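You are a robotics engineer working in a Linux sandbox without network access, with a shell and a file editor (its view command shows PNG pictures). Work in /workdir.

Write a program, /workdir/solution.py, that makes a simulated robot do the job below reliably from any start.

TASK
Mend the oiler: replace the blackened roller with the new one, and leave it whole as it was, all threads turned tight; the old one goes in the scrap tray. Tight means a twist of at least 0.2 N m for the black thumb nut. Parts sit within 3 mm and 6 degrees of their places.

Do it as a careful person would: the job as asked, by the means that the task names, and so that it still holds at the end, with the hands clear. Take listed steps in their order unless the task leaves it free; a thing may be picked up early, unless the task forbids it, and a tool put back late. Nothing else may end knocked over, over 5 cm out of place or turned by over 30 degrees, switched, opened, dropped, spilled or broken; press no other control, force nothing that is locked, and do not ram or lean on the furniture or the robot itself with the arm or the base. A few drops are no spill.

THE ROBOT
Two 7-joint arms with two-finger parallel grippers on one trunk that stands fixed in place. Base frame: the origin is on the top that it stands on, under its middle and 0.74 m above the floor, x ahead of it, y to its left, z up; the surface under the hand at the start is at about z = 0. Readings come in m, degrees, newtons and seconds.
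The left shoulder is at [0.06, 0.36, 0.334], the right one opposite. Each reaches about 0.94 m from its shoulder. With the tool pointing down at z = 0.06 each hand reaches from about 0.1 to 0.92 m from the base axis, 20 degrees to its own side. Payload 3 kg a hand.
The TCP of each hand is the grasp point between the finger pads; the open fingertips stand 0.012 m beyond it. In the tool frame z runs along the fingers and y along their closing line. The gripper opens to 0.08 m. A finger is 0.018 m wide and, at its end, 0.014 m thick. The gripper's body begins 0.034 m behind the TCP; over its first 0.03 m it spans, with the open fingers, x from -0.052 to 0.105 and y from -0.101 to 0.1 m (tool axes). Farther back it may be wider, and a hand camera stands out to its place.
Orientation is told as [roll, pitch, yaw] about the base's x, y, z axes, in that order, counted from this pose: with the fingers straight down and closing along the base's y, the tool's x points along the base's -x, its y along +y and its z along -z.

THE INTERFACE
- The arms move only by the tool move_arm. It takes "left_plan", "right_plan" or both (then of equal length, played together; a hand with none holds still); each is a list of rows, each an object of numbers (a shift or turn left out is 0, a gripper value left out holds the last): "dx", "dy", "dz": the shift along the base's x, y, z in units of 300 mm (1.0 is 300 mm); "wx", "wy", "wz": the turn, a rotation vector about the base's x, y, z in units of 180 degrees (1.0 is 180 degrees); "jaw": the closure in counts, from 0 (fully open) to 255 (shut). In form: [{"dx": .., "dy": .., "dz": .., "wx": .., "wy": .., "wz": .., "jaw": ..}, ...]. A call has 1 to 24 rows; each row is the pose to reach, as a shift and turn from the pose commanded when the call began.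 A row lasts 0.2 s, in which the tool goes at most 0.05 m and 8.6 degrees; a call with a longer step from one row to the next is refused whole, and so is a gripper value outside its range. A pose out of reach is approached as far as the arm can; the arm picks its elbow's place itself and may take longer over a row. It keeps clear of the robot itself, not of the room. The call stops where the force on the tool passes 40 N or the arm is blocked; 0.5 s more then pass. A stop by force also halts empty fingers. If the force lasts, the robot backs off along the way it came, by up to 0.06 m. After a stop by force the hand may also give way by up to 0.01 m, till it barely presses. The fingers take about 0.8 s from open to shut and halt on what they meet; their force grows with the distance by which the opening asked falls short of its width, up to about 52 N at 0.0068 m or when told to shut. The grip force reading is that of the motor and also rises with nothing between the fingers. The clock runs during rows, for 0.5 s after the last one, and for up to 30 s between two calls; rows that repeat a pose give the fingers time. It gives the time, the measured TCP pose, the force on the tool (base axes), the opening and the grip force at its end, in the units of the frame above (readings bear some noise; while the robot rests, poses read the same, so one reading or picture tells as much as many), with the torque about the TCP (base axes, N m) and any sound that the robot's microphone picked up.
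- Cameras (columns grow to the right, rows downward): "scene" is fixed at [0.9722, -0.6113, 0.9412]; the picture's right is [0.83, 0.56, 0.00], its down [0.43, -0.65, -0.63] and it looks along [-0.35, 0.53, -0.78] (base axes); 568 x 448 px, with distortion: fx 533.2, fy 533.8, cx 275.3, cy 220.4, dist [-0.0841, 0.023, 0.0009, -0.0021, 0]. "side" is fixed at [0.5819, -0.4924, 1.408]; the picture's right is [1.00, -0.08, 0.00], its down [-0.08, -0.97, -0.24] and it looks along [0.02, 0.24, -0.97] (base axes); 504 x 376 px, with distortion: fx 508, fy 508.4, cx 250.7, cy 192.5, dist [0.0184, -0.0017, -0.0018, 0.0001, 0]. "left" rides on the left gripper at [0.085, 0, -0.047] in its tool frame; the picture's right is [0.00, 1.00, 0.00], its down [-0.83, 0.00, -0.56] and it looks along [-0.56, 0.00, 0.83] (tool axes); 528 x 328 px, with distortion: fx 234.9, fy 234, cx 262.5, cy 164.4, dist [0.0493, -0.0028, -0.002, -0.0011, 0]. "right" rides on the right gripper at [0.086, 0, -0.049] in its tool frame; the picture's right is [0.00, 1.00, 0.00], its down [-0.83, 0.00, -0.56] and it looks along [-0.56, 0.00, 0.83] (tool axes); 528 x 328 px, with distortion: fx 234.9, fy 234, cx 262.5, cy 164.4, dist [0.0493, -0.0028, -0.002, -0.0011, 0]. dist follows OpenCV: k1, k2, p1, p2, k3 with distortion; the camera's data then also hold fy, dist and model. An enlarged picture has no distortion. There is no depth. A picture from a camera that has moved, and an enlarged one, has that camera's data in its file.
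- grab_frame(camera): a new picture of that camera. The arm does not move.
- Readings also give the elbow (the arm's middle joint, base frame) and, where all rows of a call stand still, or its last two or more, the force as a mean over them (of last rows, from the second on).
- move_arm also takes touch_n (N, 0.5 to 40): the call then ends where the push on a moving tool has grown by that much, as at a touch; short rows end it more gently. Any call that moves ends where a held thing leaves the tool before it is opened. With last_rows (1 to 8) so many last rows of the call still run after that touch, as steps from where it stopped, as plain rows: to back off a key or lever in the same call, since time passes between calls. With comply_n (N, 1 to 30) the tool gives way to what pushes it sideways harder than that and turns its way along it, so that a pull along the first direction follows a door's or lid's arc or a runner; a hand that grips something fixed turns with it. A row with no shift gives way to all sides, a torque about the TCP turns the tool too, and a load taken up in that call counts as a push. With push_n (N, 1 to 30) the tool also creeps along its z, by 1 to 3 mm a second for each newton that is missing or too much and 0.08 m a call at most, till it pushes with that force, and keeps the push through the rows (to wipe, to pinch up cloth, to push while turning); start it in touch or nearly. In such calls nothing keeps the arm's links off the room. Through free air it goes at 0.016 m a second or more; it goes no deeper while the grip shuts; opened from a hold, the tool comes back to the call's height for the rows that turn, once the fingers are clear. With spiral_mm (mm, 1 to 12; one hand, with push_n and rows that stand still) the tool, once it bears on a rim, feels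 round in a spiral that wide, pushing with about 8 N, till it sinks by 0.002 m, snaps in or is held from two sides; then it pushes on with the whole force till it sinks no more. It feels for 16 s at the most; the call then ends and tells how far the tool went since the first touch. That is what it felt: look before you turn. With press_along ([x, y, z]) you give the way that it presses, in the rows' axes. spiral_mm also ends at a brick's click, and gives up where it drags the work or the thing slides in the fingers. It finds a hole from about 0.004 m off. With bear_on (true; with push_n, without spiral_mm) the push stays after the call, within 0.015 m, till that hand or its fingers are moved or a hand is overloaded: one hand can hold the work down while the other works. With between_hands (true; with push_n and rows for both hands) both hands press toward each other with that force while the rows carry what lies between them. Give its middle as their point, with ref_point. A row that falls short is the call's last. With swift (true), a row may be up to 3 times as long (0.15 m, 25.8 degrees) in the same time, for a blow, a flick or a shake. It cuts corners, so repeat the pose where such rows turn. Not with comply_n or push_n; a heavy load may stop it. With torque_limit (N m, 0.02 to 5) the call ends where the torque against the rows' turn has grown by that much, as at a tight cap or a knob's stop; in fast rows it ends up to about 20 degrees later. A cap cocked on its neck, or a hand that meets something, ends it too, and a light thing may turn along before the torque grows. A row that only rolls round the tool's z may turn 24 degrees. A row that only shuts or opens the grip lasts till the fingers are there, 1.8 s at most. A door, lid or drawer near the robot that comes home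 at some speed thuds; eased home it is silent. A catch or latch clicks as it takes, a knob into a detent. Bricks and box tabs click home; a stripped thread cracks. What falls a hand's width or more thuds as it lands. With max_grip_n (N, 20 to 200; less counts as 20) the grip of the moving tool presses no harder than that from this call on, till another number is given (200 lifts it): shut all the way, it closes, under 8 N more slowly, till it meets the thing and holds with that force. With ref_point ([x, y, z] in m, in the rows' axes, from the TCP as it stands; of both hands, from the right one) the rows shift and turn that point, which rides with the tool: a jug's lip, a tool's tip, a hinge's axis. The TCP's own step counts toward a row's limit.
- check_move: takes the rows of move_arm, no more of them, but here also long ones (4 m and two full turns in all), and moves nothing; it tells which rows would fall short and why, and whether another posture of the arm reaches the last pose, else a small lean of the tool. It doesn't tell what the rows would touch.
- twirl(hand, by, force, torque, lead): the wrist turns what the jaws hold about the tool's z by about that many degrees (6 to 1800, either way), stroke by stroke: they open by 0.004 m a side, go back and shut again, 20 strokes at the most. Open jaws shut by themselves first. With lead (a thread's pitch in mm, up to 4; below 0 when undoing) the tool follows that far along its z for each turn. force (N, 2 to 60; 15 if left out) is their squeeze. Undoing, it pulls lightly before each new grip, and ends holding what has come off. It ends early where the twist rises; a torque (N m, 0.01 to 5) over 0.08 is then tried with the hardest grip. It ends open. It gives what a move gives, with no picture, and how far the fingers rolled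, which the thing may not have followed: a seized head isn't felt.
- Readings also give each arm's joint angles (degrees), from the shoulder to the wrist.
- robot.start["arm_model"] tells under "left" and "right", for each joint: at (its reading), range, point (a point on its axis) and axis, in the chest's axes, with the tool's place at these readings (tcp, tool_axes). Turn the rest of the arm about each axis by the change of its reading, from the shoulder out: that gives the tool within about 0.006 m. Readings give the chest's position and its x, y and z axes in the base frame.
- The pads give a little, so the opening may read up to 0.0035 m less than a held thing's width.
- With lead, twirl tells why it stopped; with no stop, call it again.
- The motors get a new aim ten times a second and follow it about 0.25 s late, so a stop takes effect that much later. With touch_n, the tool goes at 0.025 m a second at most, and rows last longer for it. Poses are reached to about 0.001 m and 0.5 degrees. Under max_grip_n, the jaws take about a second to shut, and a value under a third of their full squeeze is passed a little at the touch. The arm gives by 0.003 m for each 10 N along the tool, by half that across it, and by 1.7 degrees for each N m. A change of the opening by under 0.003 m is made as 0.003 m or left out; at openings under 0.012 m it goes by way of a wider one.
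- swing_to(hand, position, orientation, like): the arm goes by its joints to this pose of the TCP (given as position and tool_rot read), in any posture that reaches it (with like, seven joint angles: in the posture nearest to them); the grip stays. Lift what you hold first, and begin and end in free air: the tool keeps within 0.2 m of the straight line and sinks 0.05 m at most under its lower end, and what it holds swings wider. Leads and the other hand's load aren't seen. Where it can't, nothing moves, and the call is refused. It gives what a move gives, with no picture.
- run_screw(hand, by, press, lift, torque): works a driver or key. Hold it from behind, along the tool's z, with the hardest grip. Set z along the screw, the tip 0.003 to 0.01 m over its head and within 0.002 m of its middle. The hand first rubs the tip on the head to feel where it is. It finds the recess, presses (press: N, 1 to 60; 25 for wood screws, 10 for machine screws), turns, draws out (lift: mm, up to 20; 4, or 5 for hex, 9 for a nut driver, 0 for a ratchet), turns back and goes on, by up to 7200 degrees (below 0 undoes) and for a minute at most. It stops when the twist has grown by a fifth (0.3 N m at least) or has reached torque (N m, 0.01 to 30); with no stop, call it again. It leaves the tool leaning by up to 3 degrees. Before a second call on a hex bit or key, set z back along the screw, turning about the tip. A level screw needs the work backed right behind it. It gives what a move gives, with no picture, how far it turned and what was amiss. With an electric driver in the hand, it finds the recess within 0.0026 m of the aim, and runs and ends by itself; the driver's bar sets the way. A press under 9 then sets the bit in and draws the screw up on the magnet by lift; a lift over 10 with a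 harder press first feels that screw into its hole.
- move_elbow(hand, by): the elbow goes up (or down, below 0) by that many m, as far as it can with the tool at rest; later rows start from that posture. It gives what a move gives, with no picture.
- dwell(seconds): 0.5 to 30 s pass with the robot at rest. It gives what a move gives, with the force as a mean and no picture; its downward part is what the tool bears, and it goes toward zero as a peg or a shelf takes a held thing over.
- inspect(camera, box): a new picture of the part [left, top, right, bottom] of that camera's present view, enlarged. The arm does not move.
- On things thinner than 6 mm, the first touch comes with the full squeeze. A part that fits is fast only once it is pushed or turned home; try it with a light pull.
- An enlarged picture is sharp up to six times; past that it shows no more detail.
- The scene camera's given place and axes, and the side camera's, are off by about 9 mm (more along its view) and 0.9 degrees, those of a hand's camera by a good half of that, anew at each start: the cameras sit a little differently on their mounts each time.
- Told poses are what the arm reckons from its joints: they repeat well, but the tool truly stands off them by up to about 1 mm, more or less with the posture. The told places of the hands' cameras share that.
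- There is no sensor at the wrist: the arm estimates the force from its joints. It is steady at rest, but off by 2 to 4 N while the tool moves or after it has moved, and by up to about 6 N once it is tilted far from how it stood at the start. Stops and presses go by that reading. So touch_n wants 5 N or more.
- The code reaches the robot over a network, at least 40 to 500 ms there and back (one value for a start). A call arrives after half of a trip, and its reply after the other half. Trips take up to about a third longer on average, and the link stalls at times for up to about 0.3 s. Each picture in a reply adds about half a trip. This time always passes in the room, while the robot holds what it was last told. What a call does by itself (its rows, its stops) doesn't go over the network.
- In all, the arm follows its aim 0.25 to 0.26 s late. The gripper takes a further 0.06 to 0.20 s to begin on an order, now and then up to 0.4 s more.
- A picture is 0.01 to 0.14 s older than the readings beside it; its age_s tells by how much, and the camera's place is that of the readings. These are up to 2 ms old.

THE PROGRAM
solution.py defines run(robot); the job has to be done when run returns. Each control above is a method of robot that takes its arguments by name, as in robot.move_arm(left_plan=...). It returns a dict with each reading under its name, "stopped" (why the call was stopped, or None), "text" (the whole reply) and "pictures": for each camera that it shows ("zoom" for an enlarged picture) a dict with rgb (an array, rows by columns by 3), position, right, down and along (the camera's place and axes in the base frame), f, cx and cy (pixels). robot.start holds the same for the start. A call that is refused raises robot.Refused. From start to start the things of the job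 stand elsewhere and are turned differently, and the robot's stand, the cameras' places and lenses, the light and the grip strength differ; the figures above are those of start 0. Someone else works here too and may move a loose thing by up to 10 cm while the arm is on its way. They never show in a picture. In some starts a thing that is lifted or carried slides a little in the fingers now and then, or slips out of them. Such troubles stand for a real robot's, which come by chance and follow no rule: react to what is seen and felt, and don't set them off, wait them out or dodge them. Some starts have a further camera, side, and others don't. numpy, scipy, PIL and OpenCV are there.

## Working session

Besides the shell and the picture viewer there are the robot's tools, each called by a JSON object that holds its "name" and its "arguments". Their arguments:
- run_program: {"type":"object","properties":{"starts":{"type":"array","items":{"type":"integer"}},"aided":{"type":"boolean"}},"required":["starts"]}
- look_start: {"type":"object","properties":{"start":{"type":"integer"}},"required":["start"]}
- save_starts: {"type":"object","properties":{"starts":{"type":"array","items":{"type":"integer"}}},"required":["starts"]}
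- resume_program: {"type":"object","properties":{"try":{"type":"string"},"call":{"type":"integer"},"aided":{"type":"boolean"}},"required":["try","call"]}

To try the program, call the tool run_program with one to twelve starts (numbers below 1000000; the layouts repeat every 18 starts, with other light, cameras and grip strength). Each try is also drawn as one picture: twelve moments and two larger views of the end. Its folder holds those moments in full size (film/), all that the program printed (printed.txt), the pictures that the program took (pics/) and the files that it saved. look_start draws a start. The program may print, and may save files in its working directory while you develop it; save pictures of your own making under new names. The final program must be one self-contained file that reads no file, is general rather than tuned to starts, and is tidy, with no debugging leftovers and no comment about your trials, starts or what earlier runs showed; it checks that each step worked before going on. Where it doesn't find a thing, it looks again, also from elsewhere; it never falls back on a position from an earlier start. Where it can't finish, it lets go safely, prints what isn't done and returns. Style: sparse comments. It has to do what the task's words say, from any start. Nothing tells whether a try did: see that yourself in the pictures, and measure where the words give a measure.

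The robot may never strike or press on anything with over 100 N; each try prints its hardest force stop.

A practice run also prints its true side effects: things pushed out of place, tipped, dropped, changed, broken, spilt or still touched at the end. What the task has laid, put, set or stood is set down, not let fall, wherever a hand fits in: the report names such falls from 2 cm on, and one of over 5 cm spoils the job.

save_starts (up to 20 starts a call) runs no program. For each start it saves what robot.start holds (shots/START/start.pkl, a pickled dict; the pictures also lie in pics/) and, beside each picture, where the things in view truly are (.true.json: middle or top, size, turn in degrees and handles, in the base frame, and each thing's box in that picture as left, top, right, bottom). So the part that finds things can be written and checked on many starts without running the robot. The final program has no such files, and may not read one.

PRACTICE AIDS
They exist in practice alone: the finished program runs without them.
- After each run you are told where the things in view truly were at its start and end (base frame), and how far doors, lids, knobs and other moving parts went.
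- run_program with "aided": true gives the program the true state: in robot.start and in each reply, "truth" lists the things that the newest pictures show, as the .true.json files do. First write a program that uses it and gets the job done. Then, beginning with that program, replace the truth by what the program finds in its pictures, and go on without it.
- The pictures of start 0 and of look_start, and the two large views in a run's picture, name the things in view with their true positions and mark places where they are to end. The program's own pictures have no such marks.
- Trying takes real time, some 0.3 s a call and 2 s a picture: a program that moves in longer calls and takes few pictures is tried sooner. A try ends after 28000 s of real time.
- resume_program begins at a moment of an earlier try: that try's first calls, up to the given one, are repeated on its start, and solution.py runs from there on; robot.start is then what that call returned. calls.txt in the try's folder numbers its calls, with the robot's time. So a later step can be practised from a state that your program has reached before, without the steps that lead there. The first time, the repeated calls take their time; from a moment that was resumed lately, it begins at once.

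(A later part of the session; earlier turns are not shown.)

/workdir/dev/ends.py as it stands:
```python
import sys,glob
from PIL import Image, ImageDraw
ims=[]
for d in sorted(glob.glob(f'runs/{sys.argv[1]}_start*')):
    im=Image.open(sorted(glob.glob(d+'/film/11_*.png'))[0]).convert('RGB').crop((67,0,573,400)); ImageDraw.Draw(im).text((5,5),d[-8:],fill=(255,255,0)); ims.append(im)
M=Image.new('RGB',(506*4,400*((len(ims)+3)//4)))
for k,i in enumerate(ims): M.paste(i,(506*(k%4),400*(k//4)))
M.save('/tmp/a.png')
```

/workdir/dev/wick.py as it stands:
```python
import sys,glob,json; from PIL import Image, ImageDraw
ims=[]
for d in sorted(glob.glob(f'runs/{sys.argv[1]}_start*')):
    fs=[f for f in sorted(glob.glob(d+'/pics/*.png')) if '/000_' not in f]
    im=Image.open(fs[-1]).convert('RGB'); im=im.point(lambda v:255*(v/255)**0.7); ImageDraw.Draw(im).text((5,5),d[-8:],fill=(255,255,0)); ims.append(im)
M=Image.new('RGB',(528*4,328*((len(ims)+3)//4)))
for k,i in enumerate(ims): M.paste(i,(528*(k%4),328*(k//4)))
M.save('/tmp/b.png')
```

```bash
cd /workdir; cmp solution.py final_v8.py && cmp solution.py runs/066_start411/solution.py && echo same; python3 dev/ends.py 066; python3 dev/wick.py 066; grep -c "slipped" runs/064_start*/printed.txt runs/066_start*/printed.txt; grep -l "Stopped" runs/06[46]_start*/printed.txt
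```

```text
same
runs/064_start399/printed.txt:1
runs/064_start400/printed.txt:0
runs/064_start401/printed.txt:2
runs/064_start402/printed.txt:0
runs/064_start403/printed.txt:0
runs/064_start404/printed.txt:1
runs/064_start405/printed.txt:0
runs/064_start406/printed.txt:0
runs/064_start407/printed.txt:2
runs/064_start408/printed.txt:0
runs/064_start409/printed.txt:0
runs/064_start410/printed.txt:1
runs/066_start411/printed.txt:2
runs/066_start412/printed.txt:1
runs/066_start413/printed.txt:0
runs/066_start414/printed.txt:1
runs/066_start415/printed.txt:0
runs/066_start416/printed.txt:3
runs/066_start417/printed.txt:0
runs/066_start418/printed.txt:2
runs/066_start419/printed.txt:0
runs/066_start420/printed.txt:2
runs/066_start421/printed.txt:3
runs/066_start422/printed.txt:0
runs/064_start407/printed.txt
```

View /tmp/a.png

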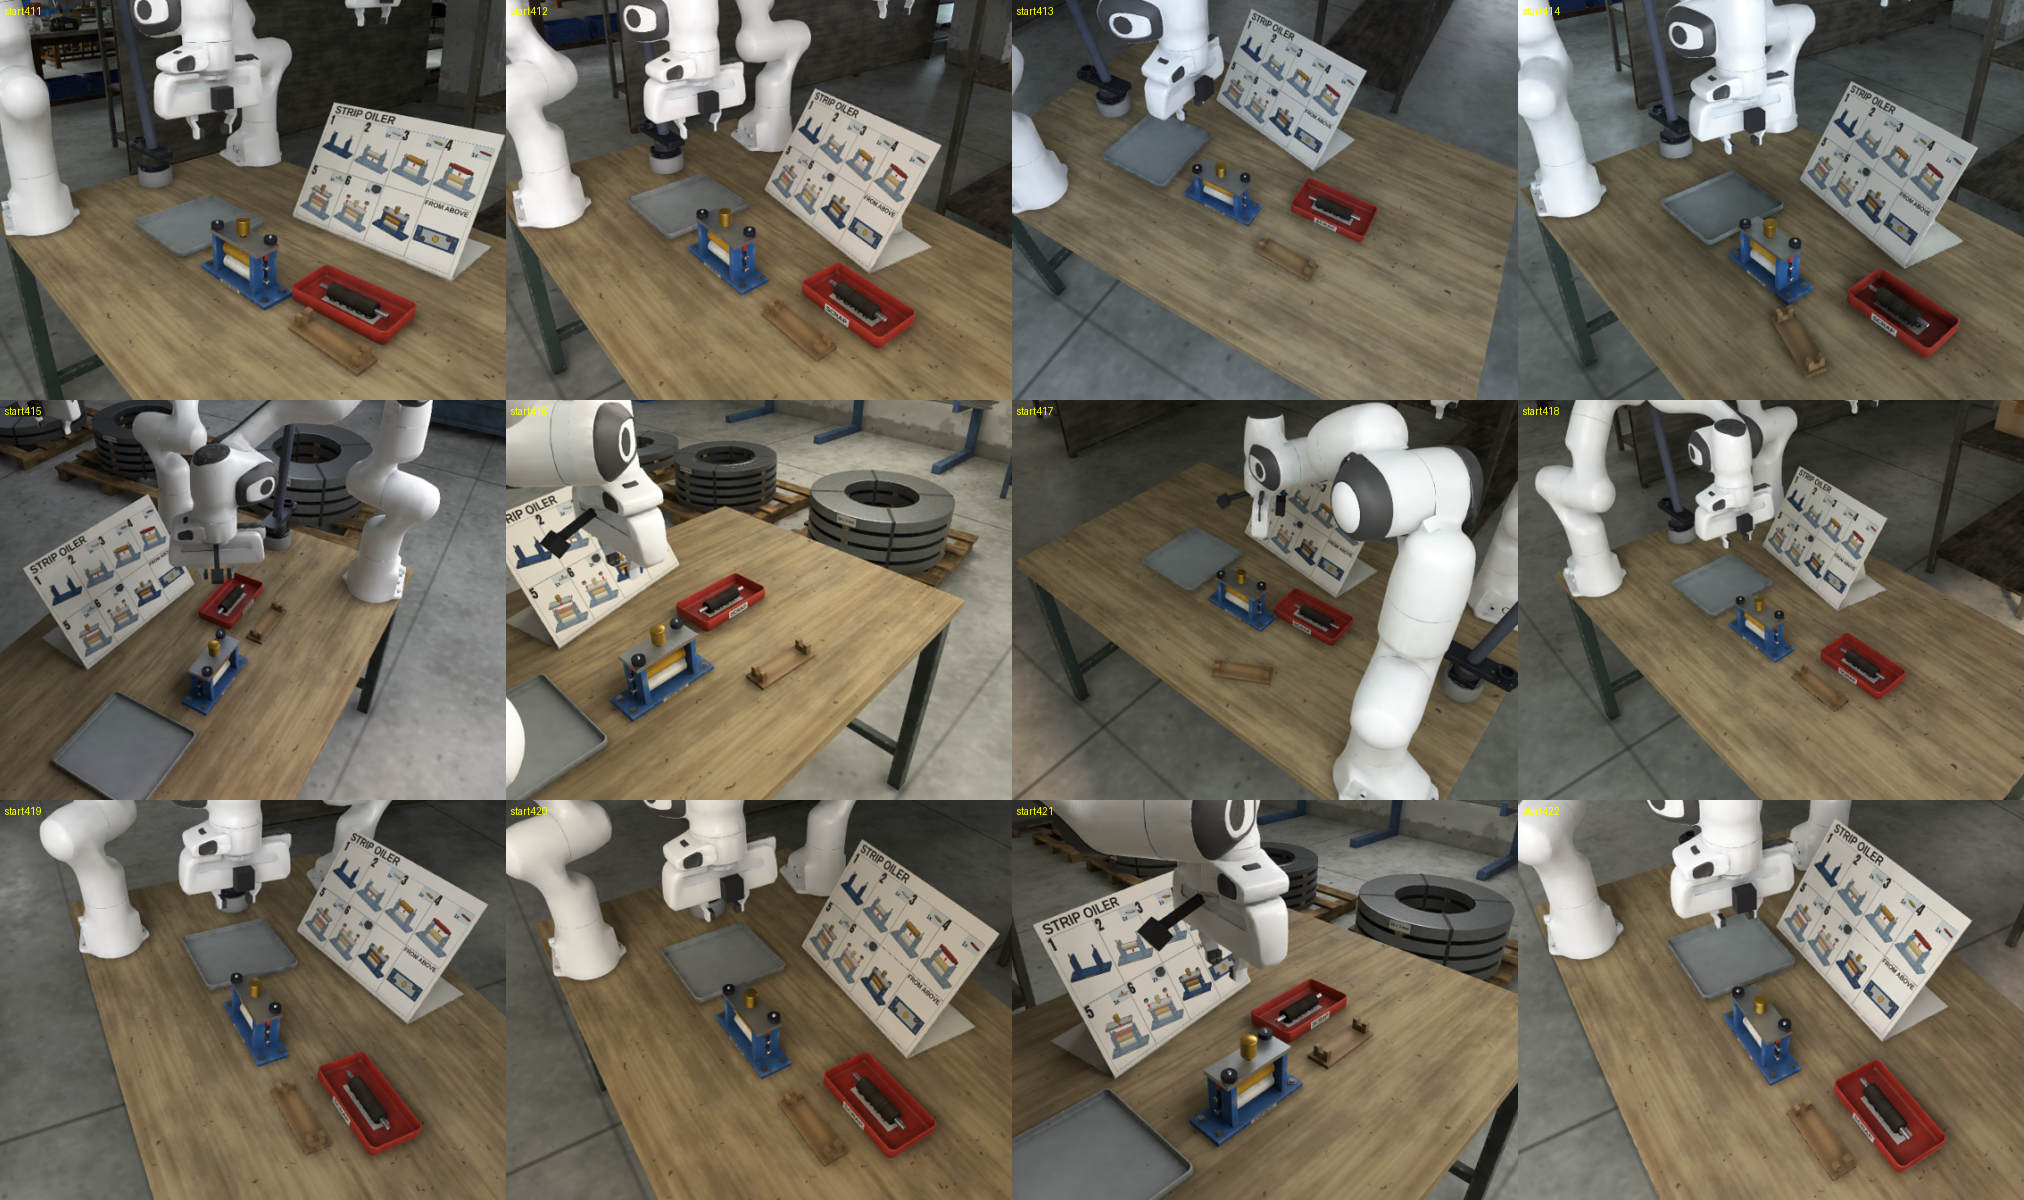

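View /tmp/b.png

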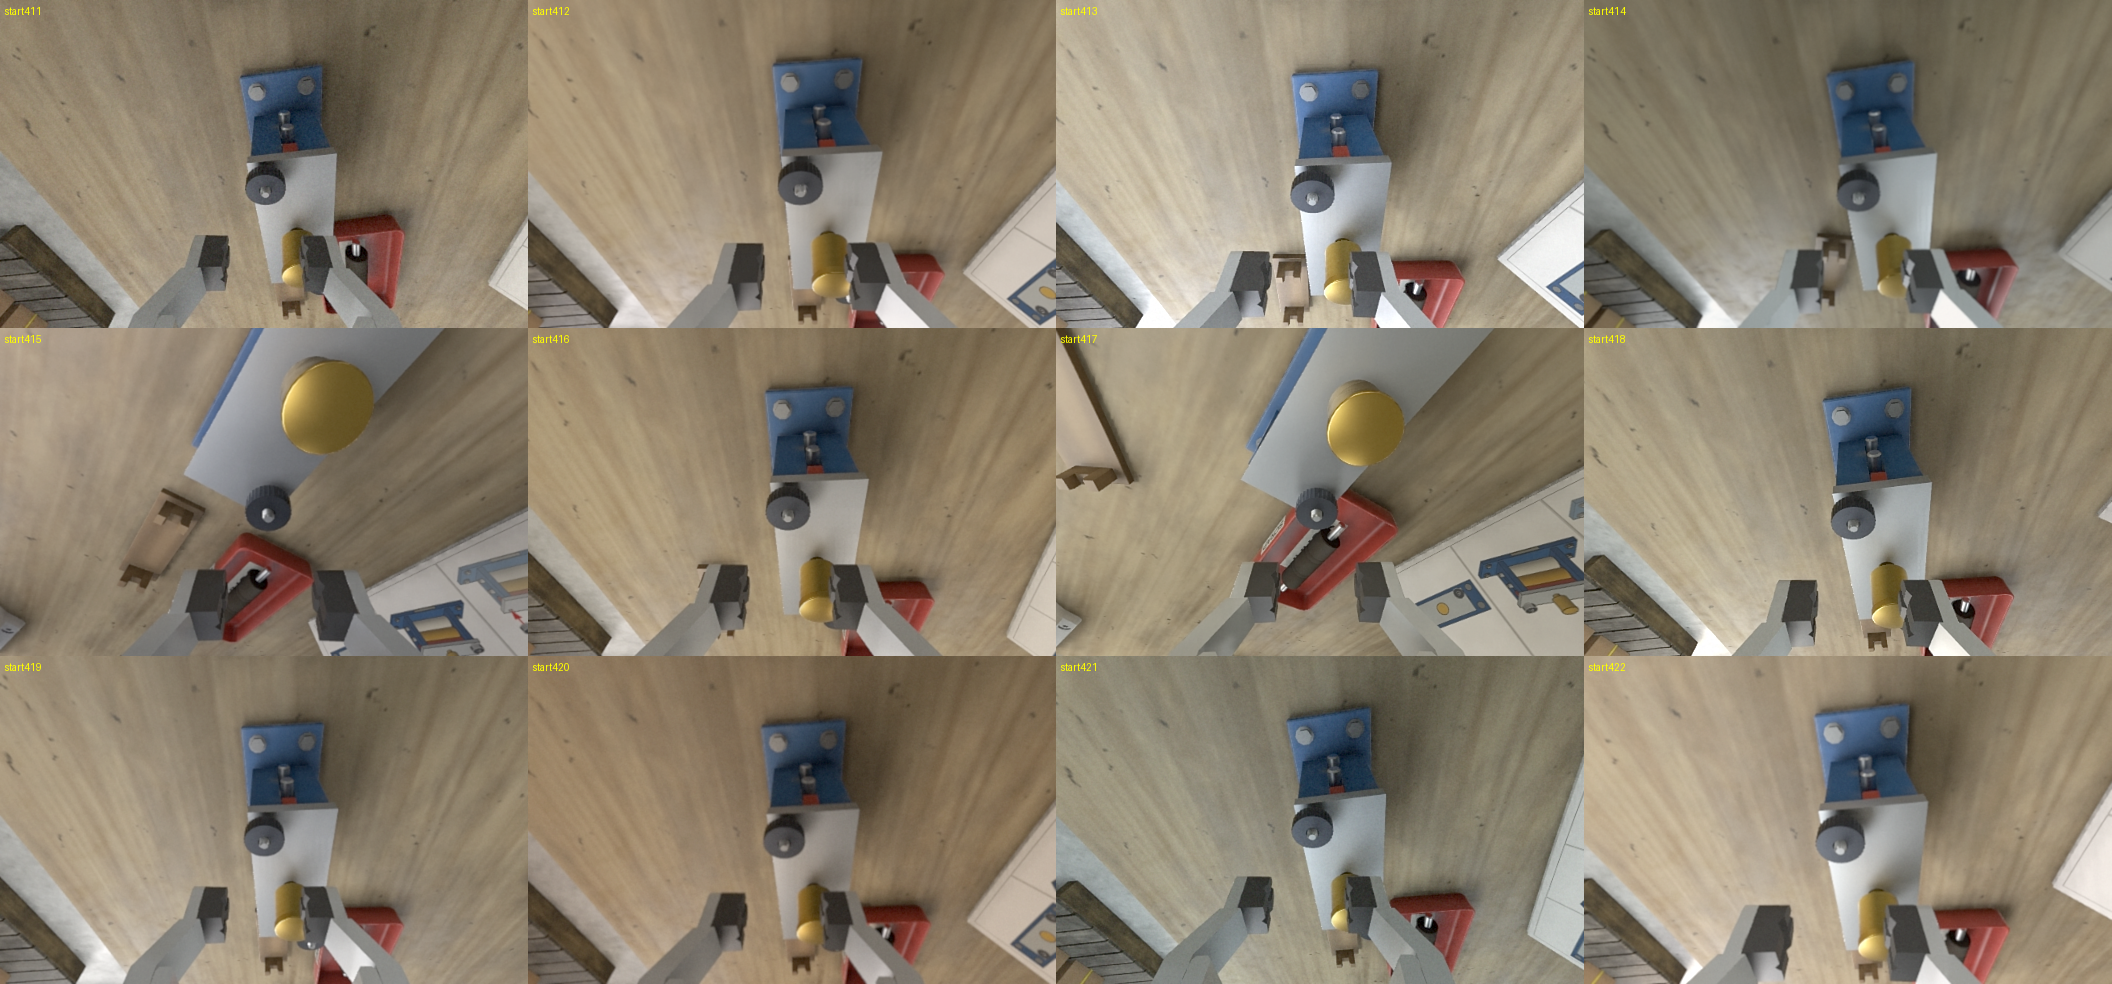

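```bash
cd /workdir; python3 - <<'E'
import glob
from PIL import Image, ImageDraw
out=Image.new('RGB',(528*4,328*6))
for r,s in enumerate((415,417)):
    fs=sorted(f for f in glob.glob(f'runs/066_start{s}/pics/*.png') if 'left' in f or 'right' in f)[-12:]
    for k,f in enumerate(fs):
        im=Image.open(f).convert('RGB').resize((528,328)); ImageDraw.Draw(im).text((4,4),f'{s} '+f.split('/')[-1],fill='yellow')
        out.paste(im,(528*(k%4),328*(3*r+k//4)))
out.save('/tmp/c.png')
E
```

```text
(no output)
```

View /tmp/c.png

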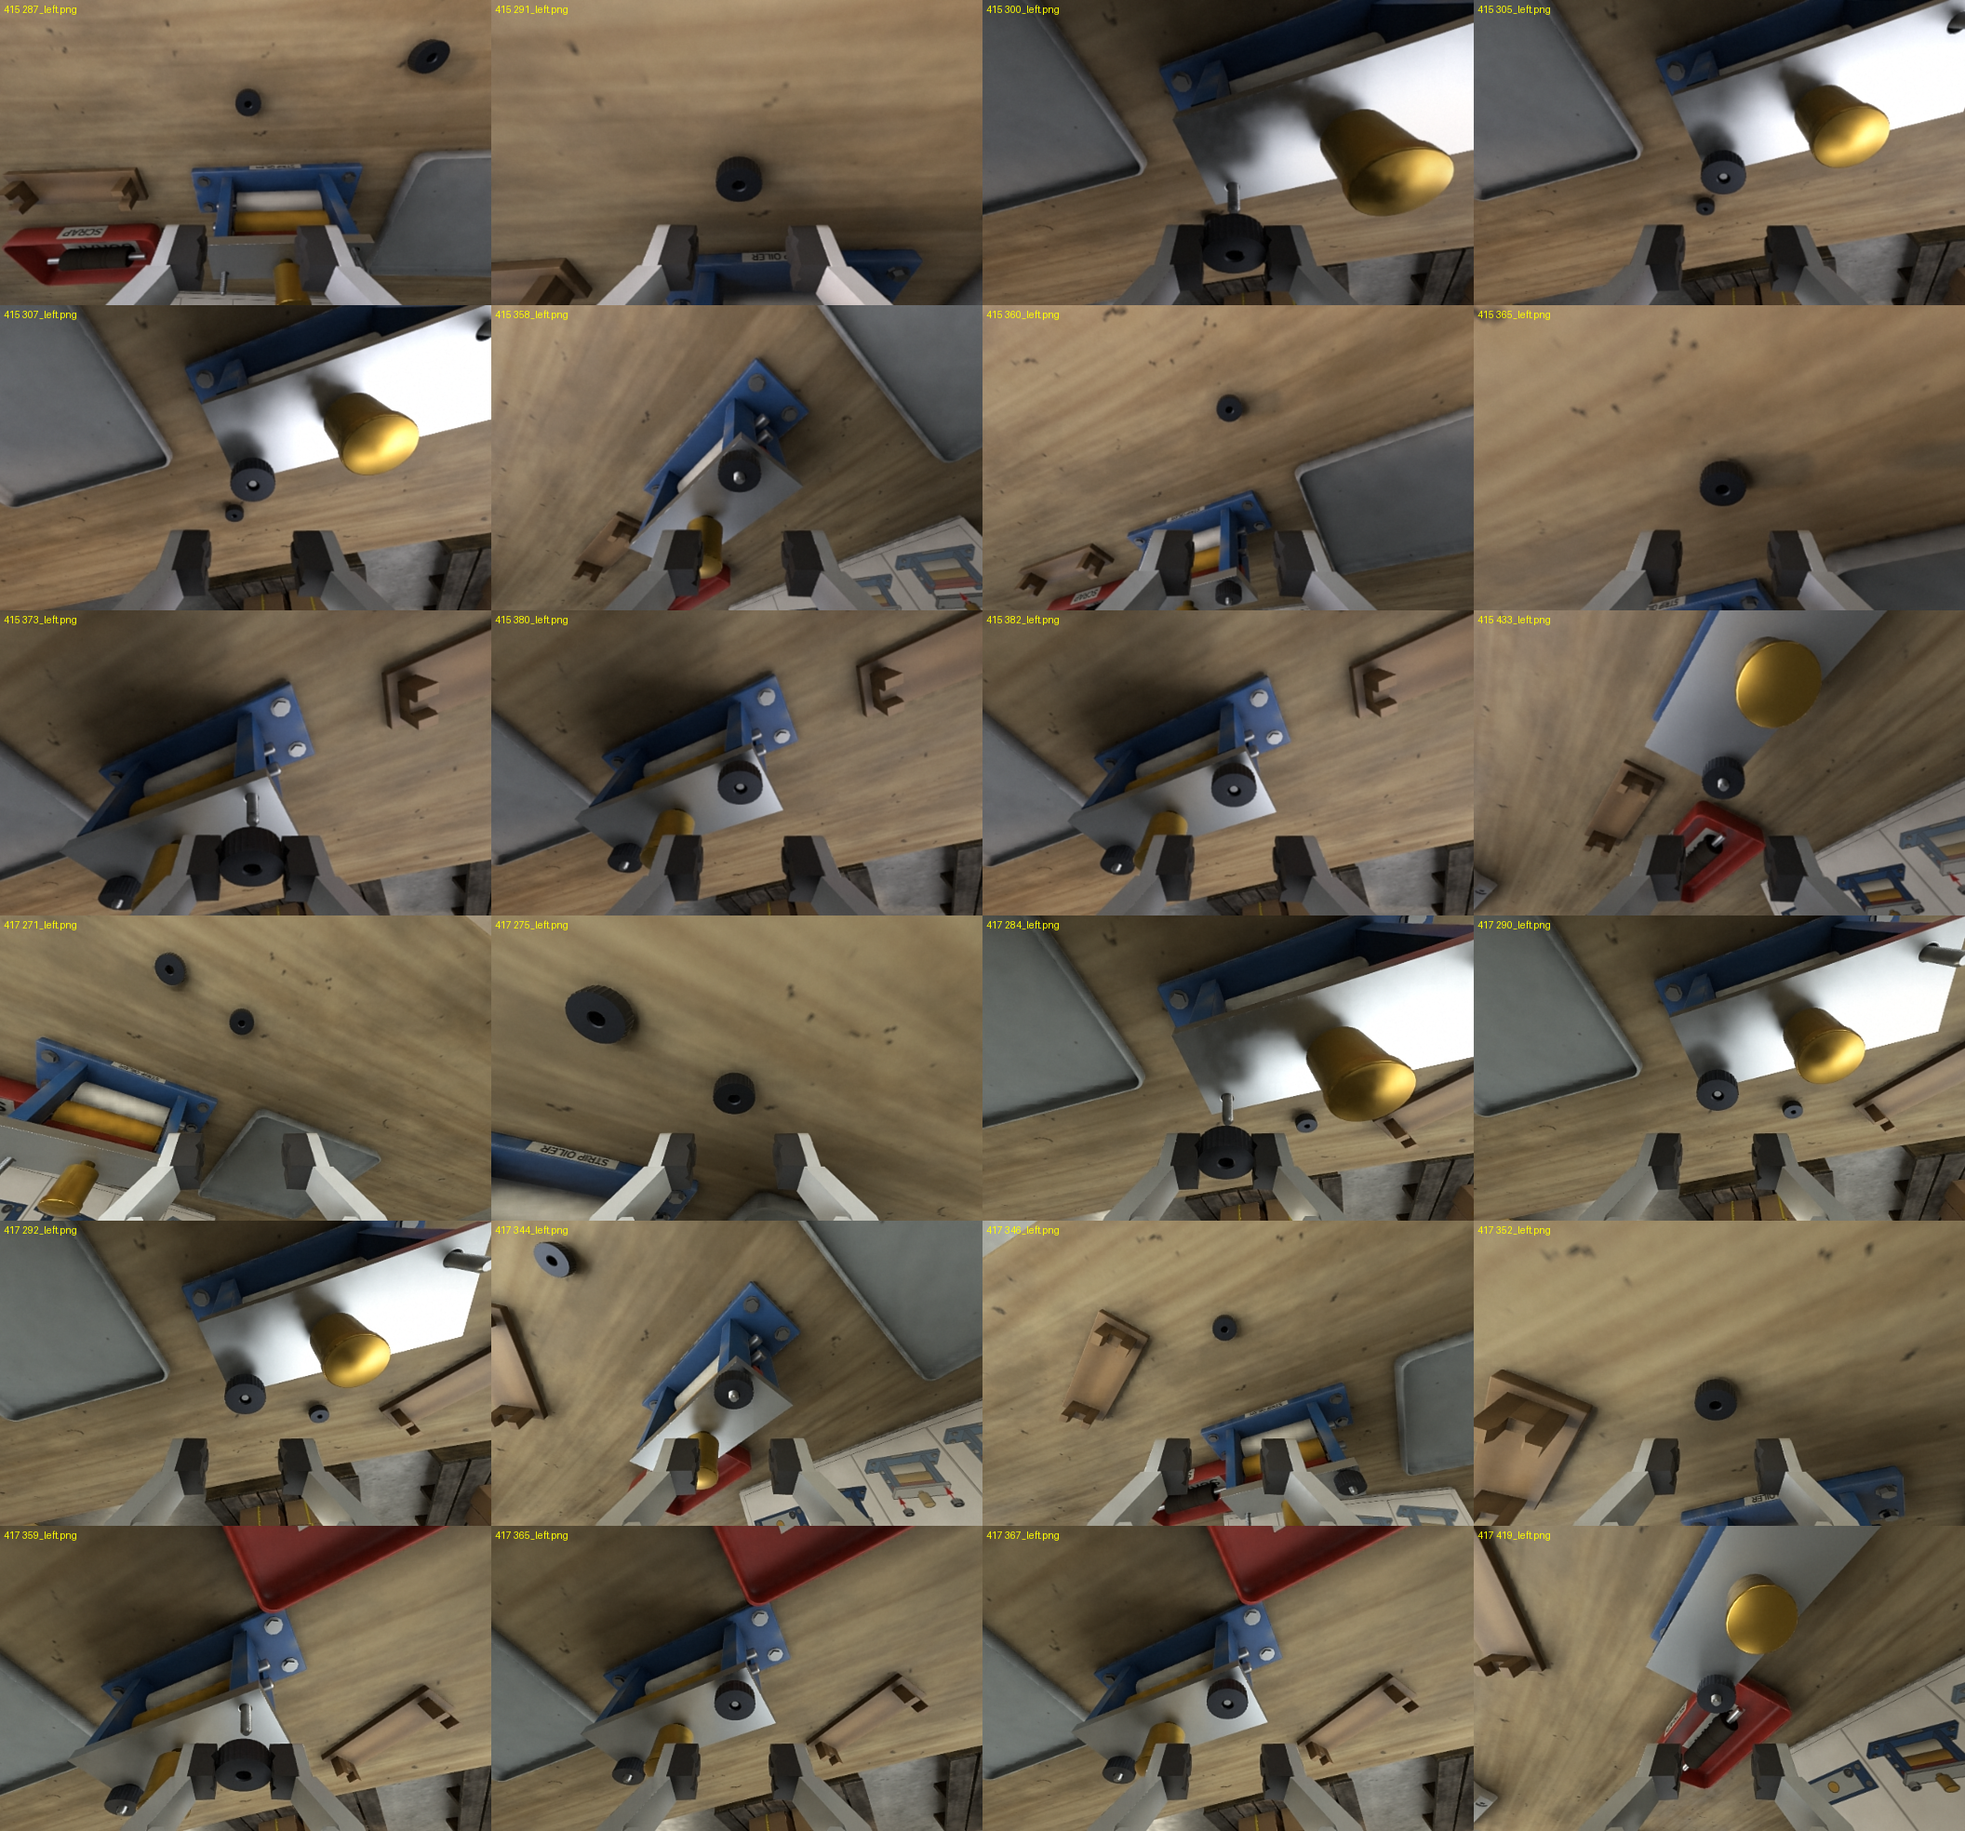

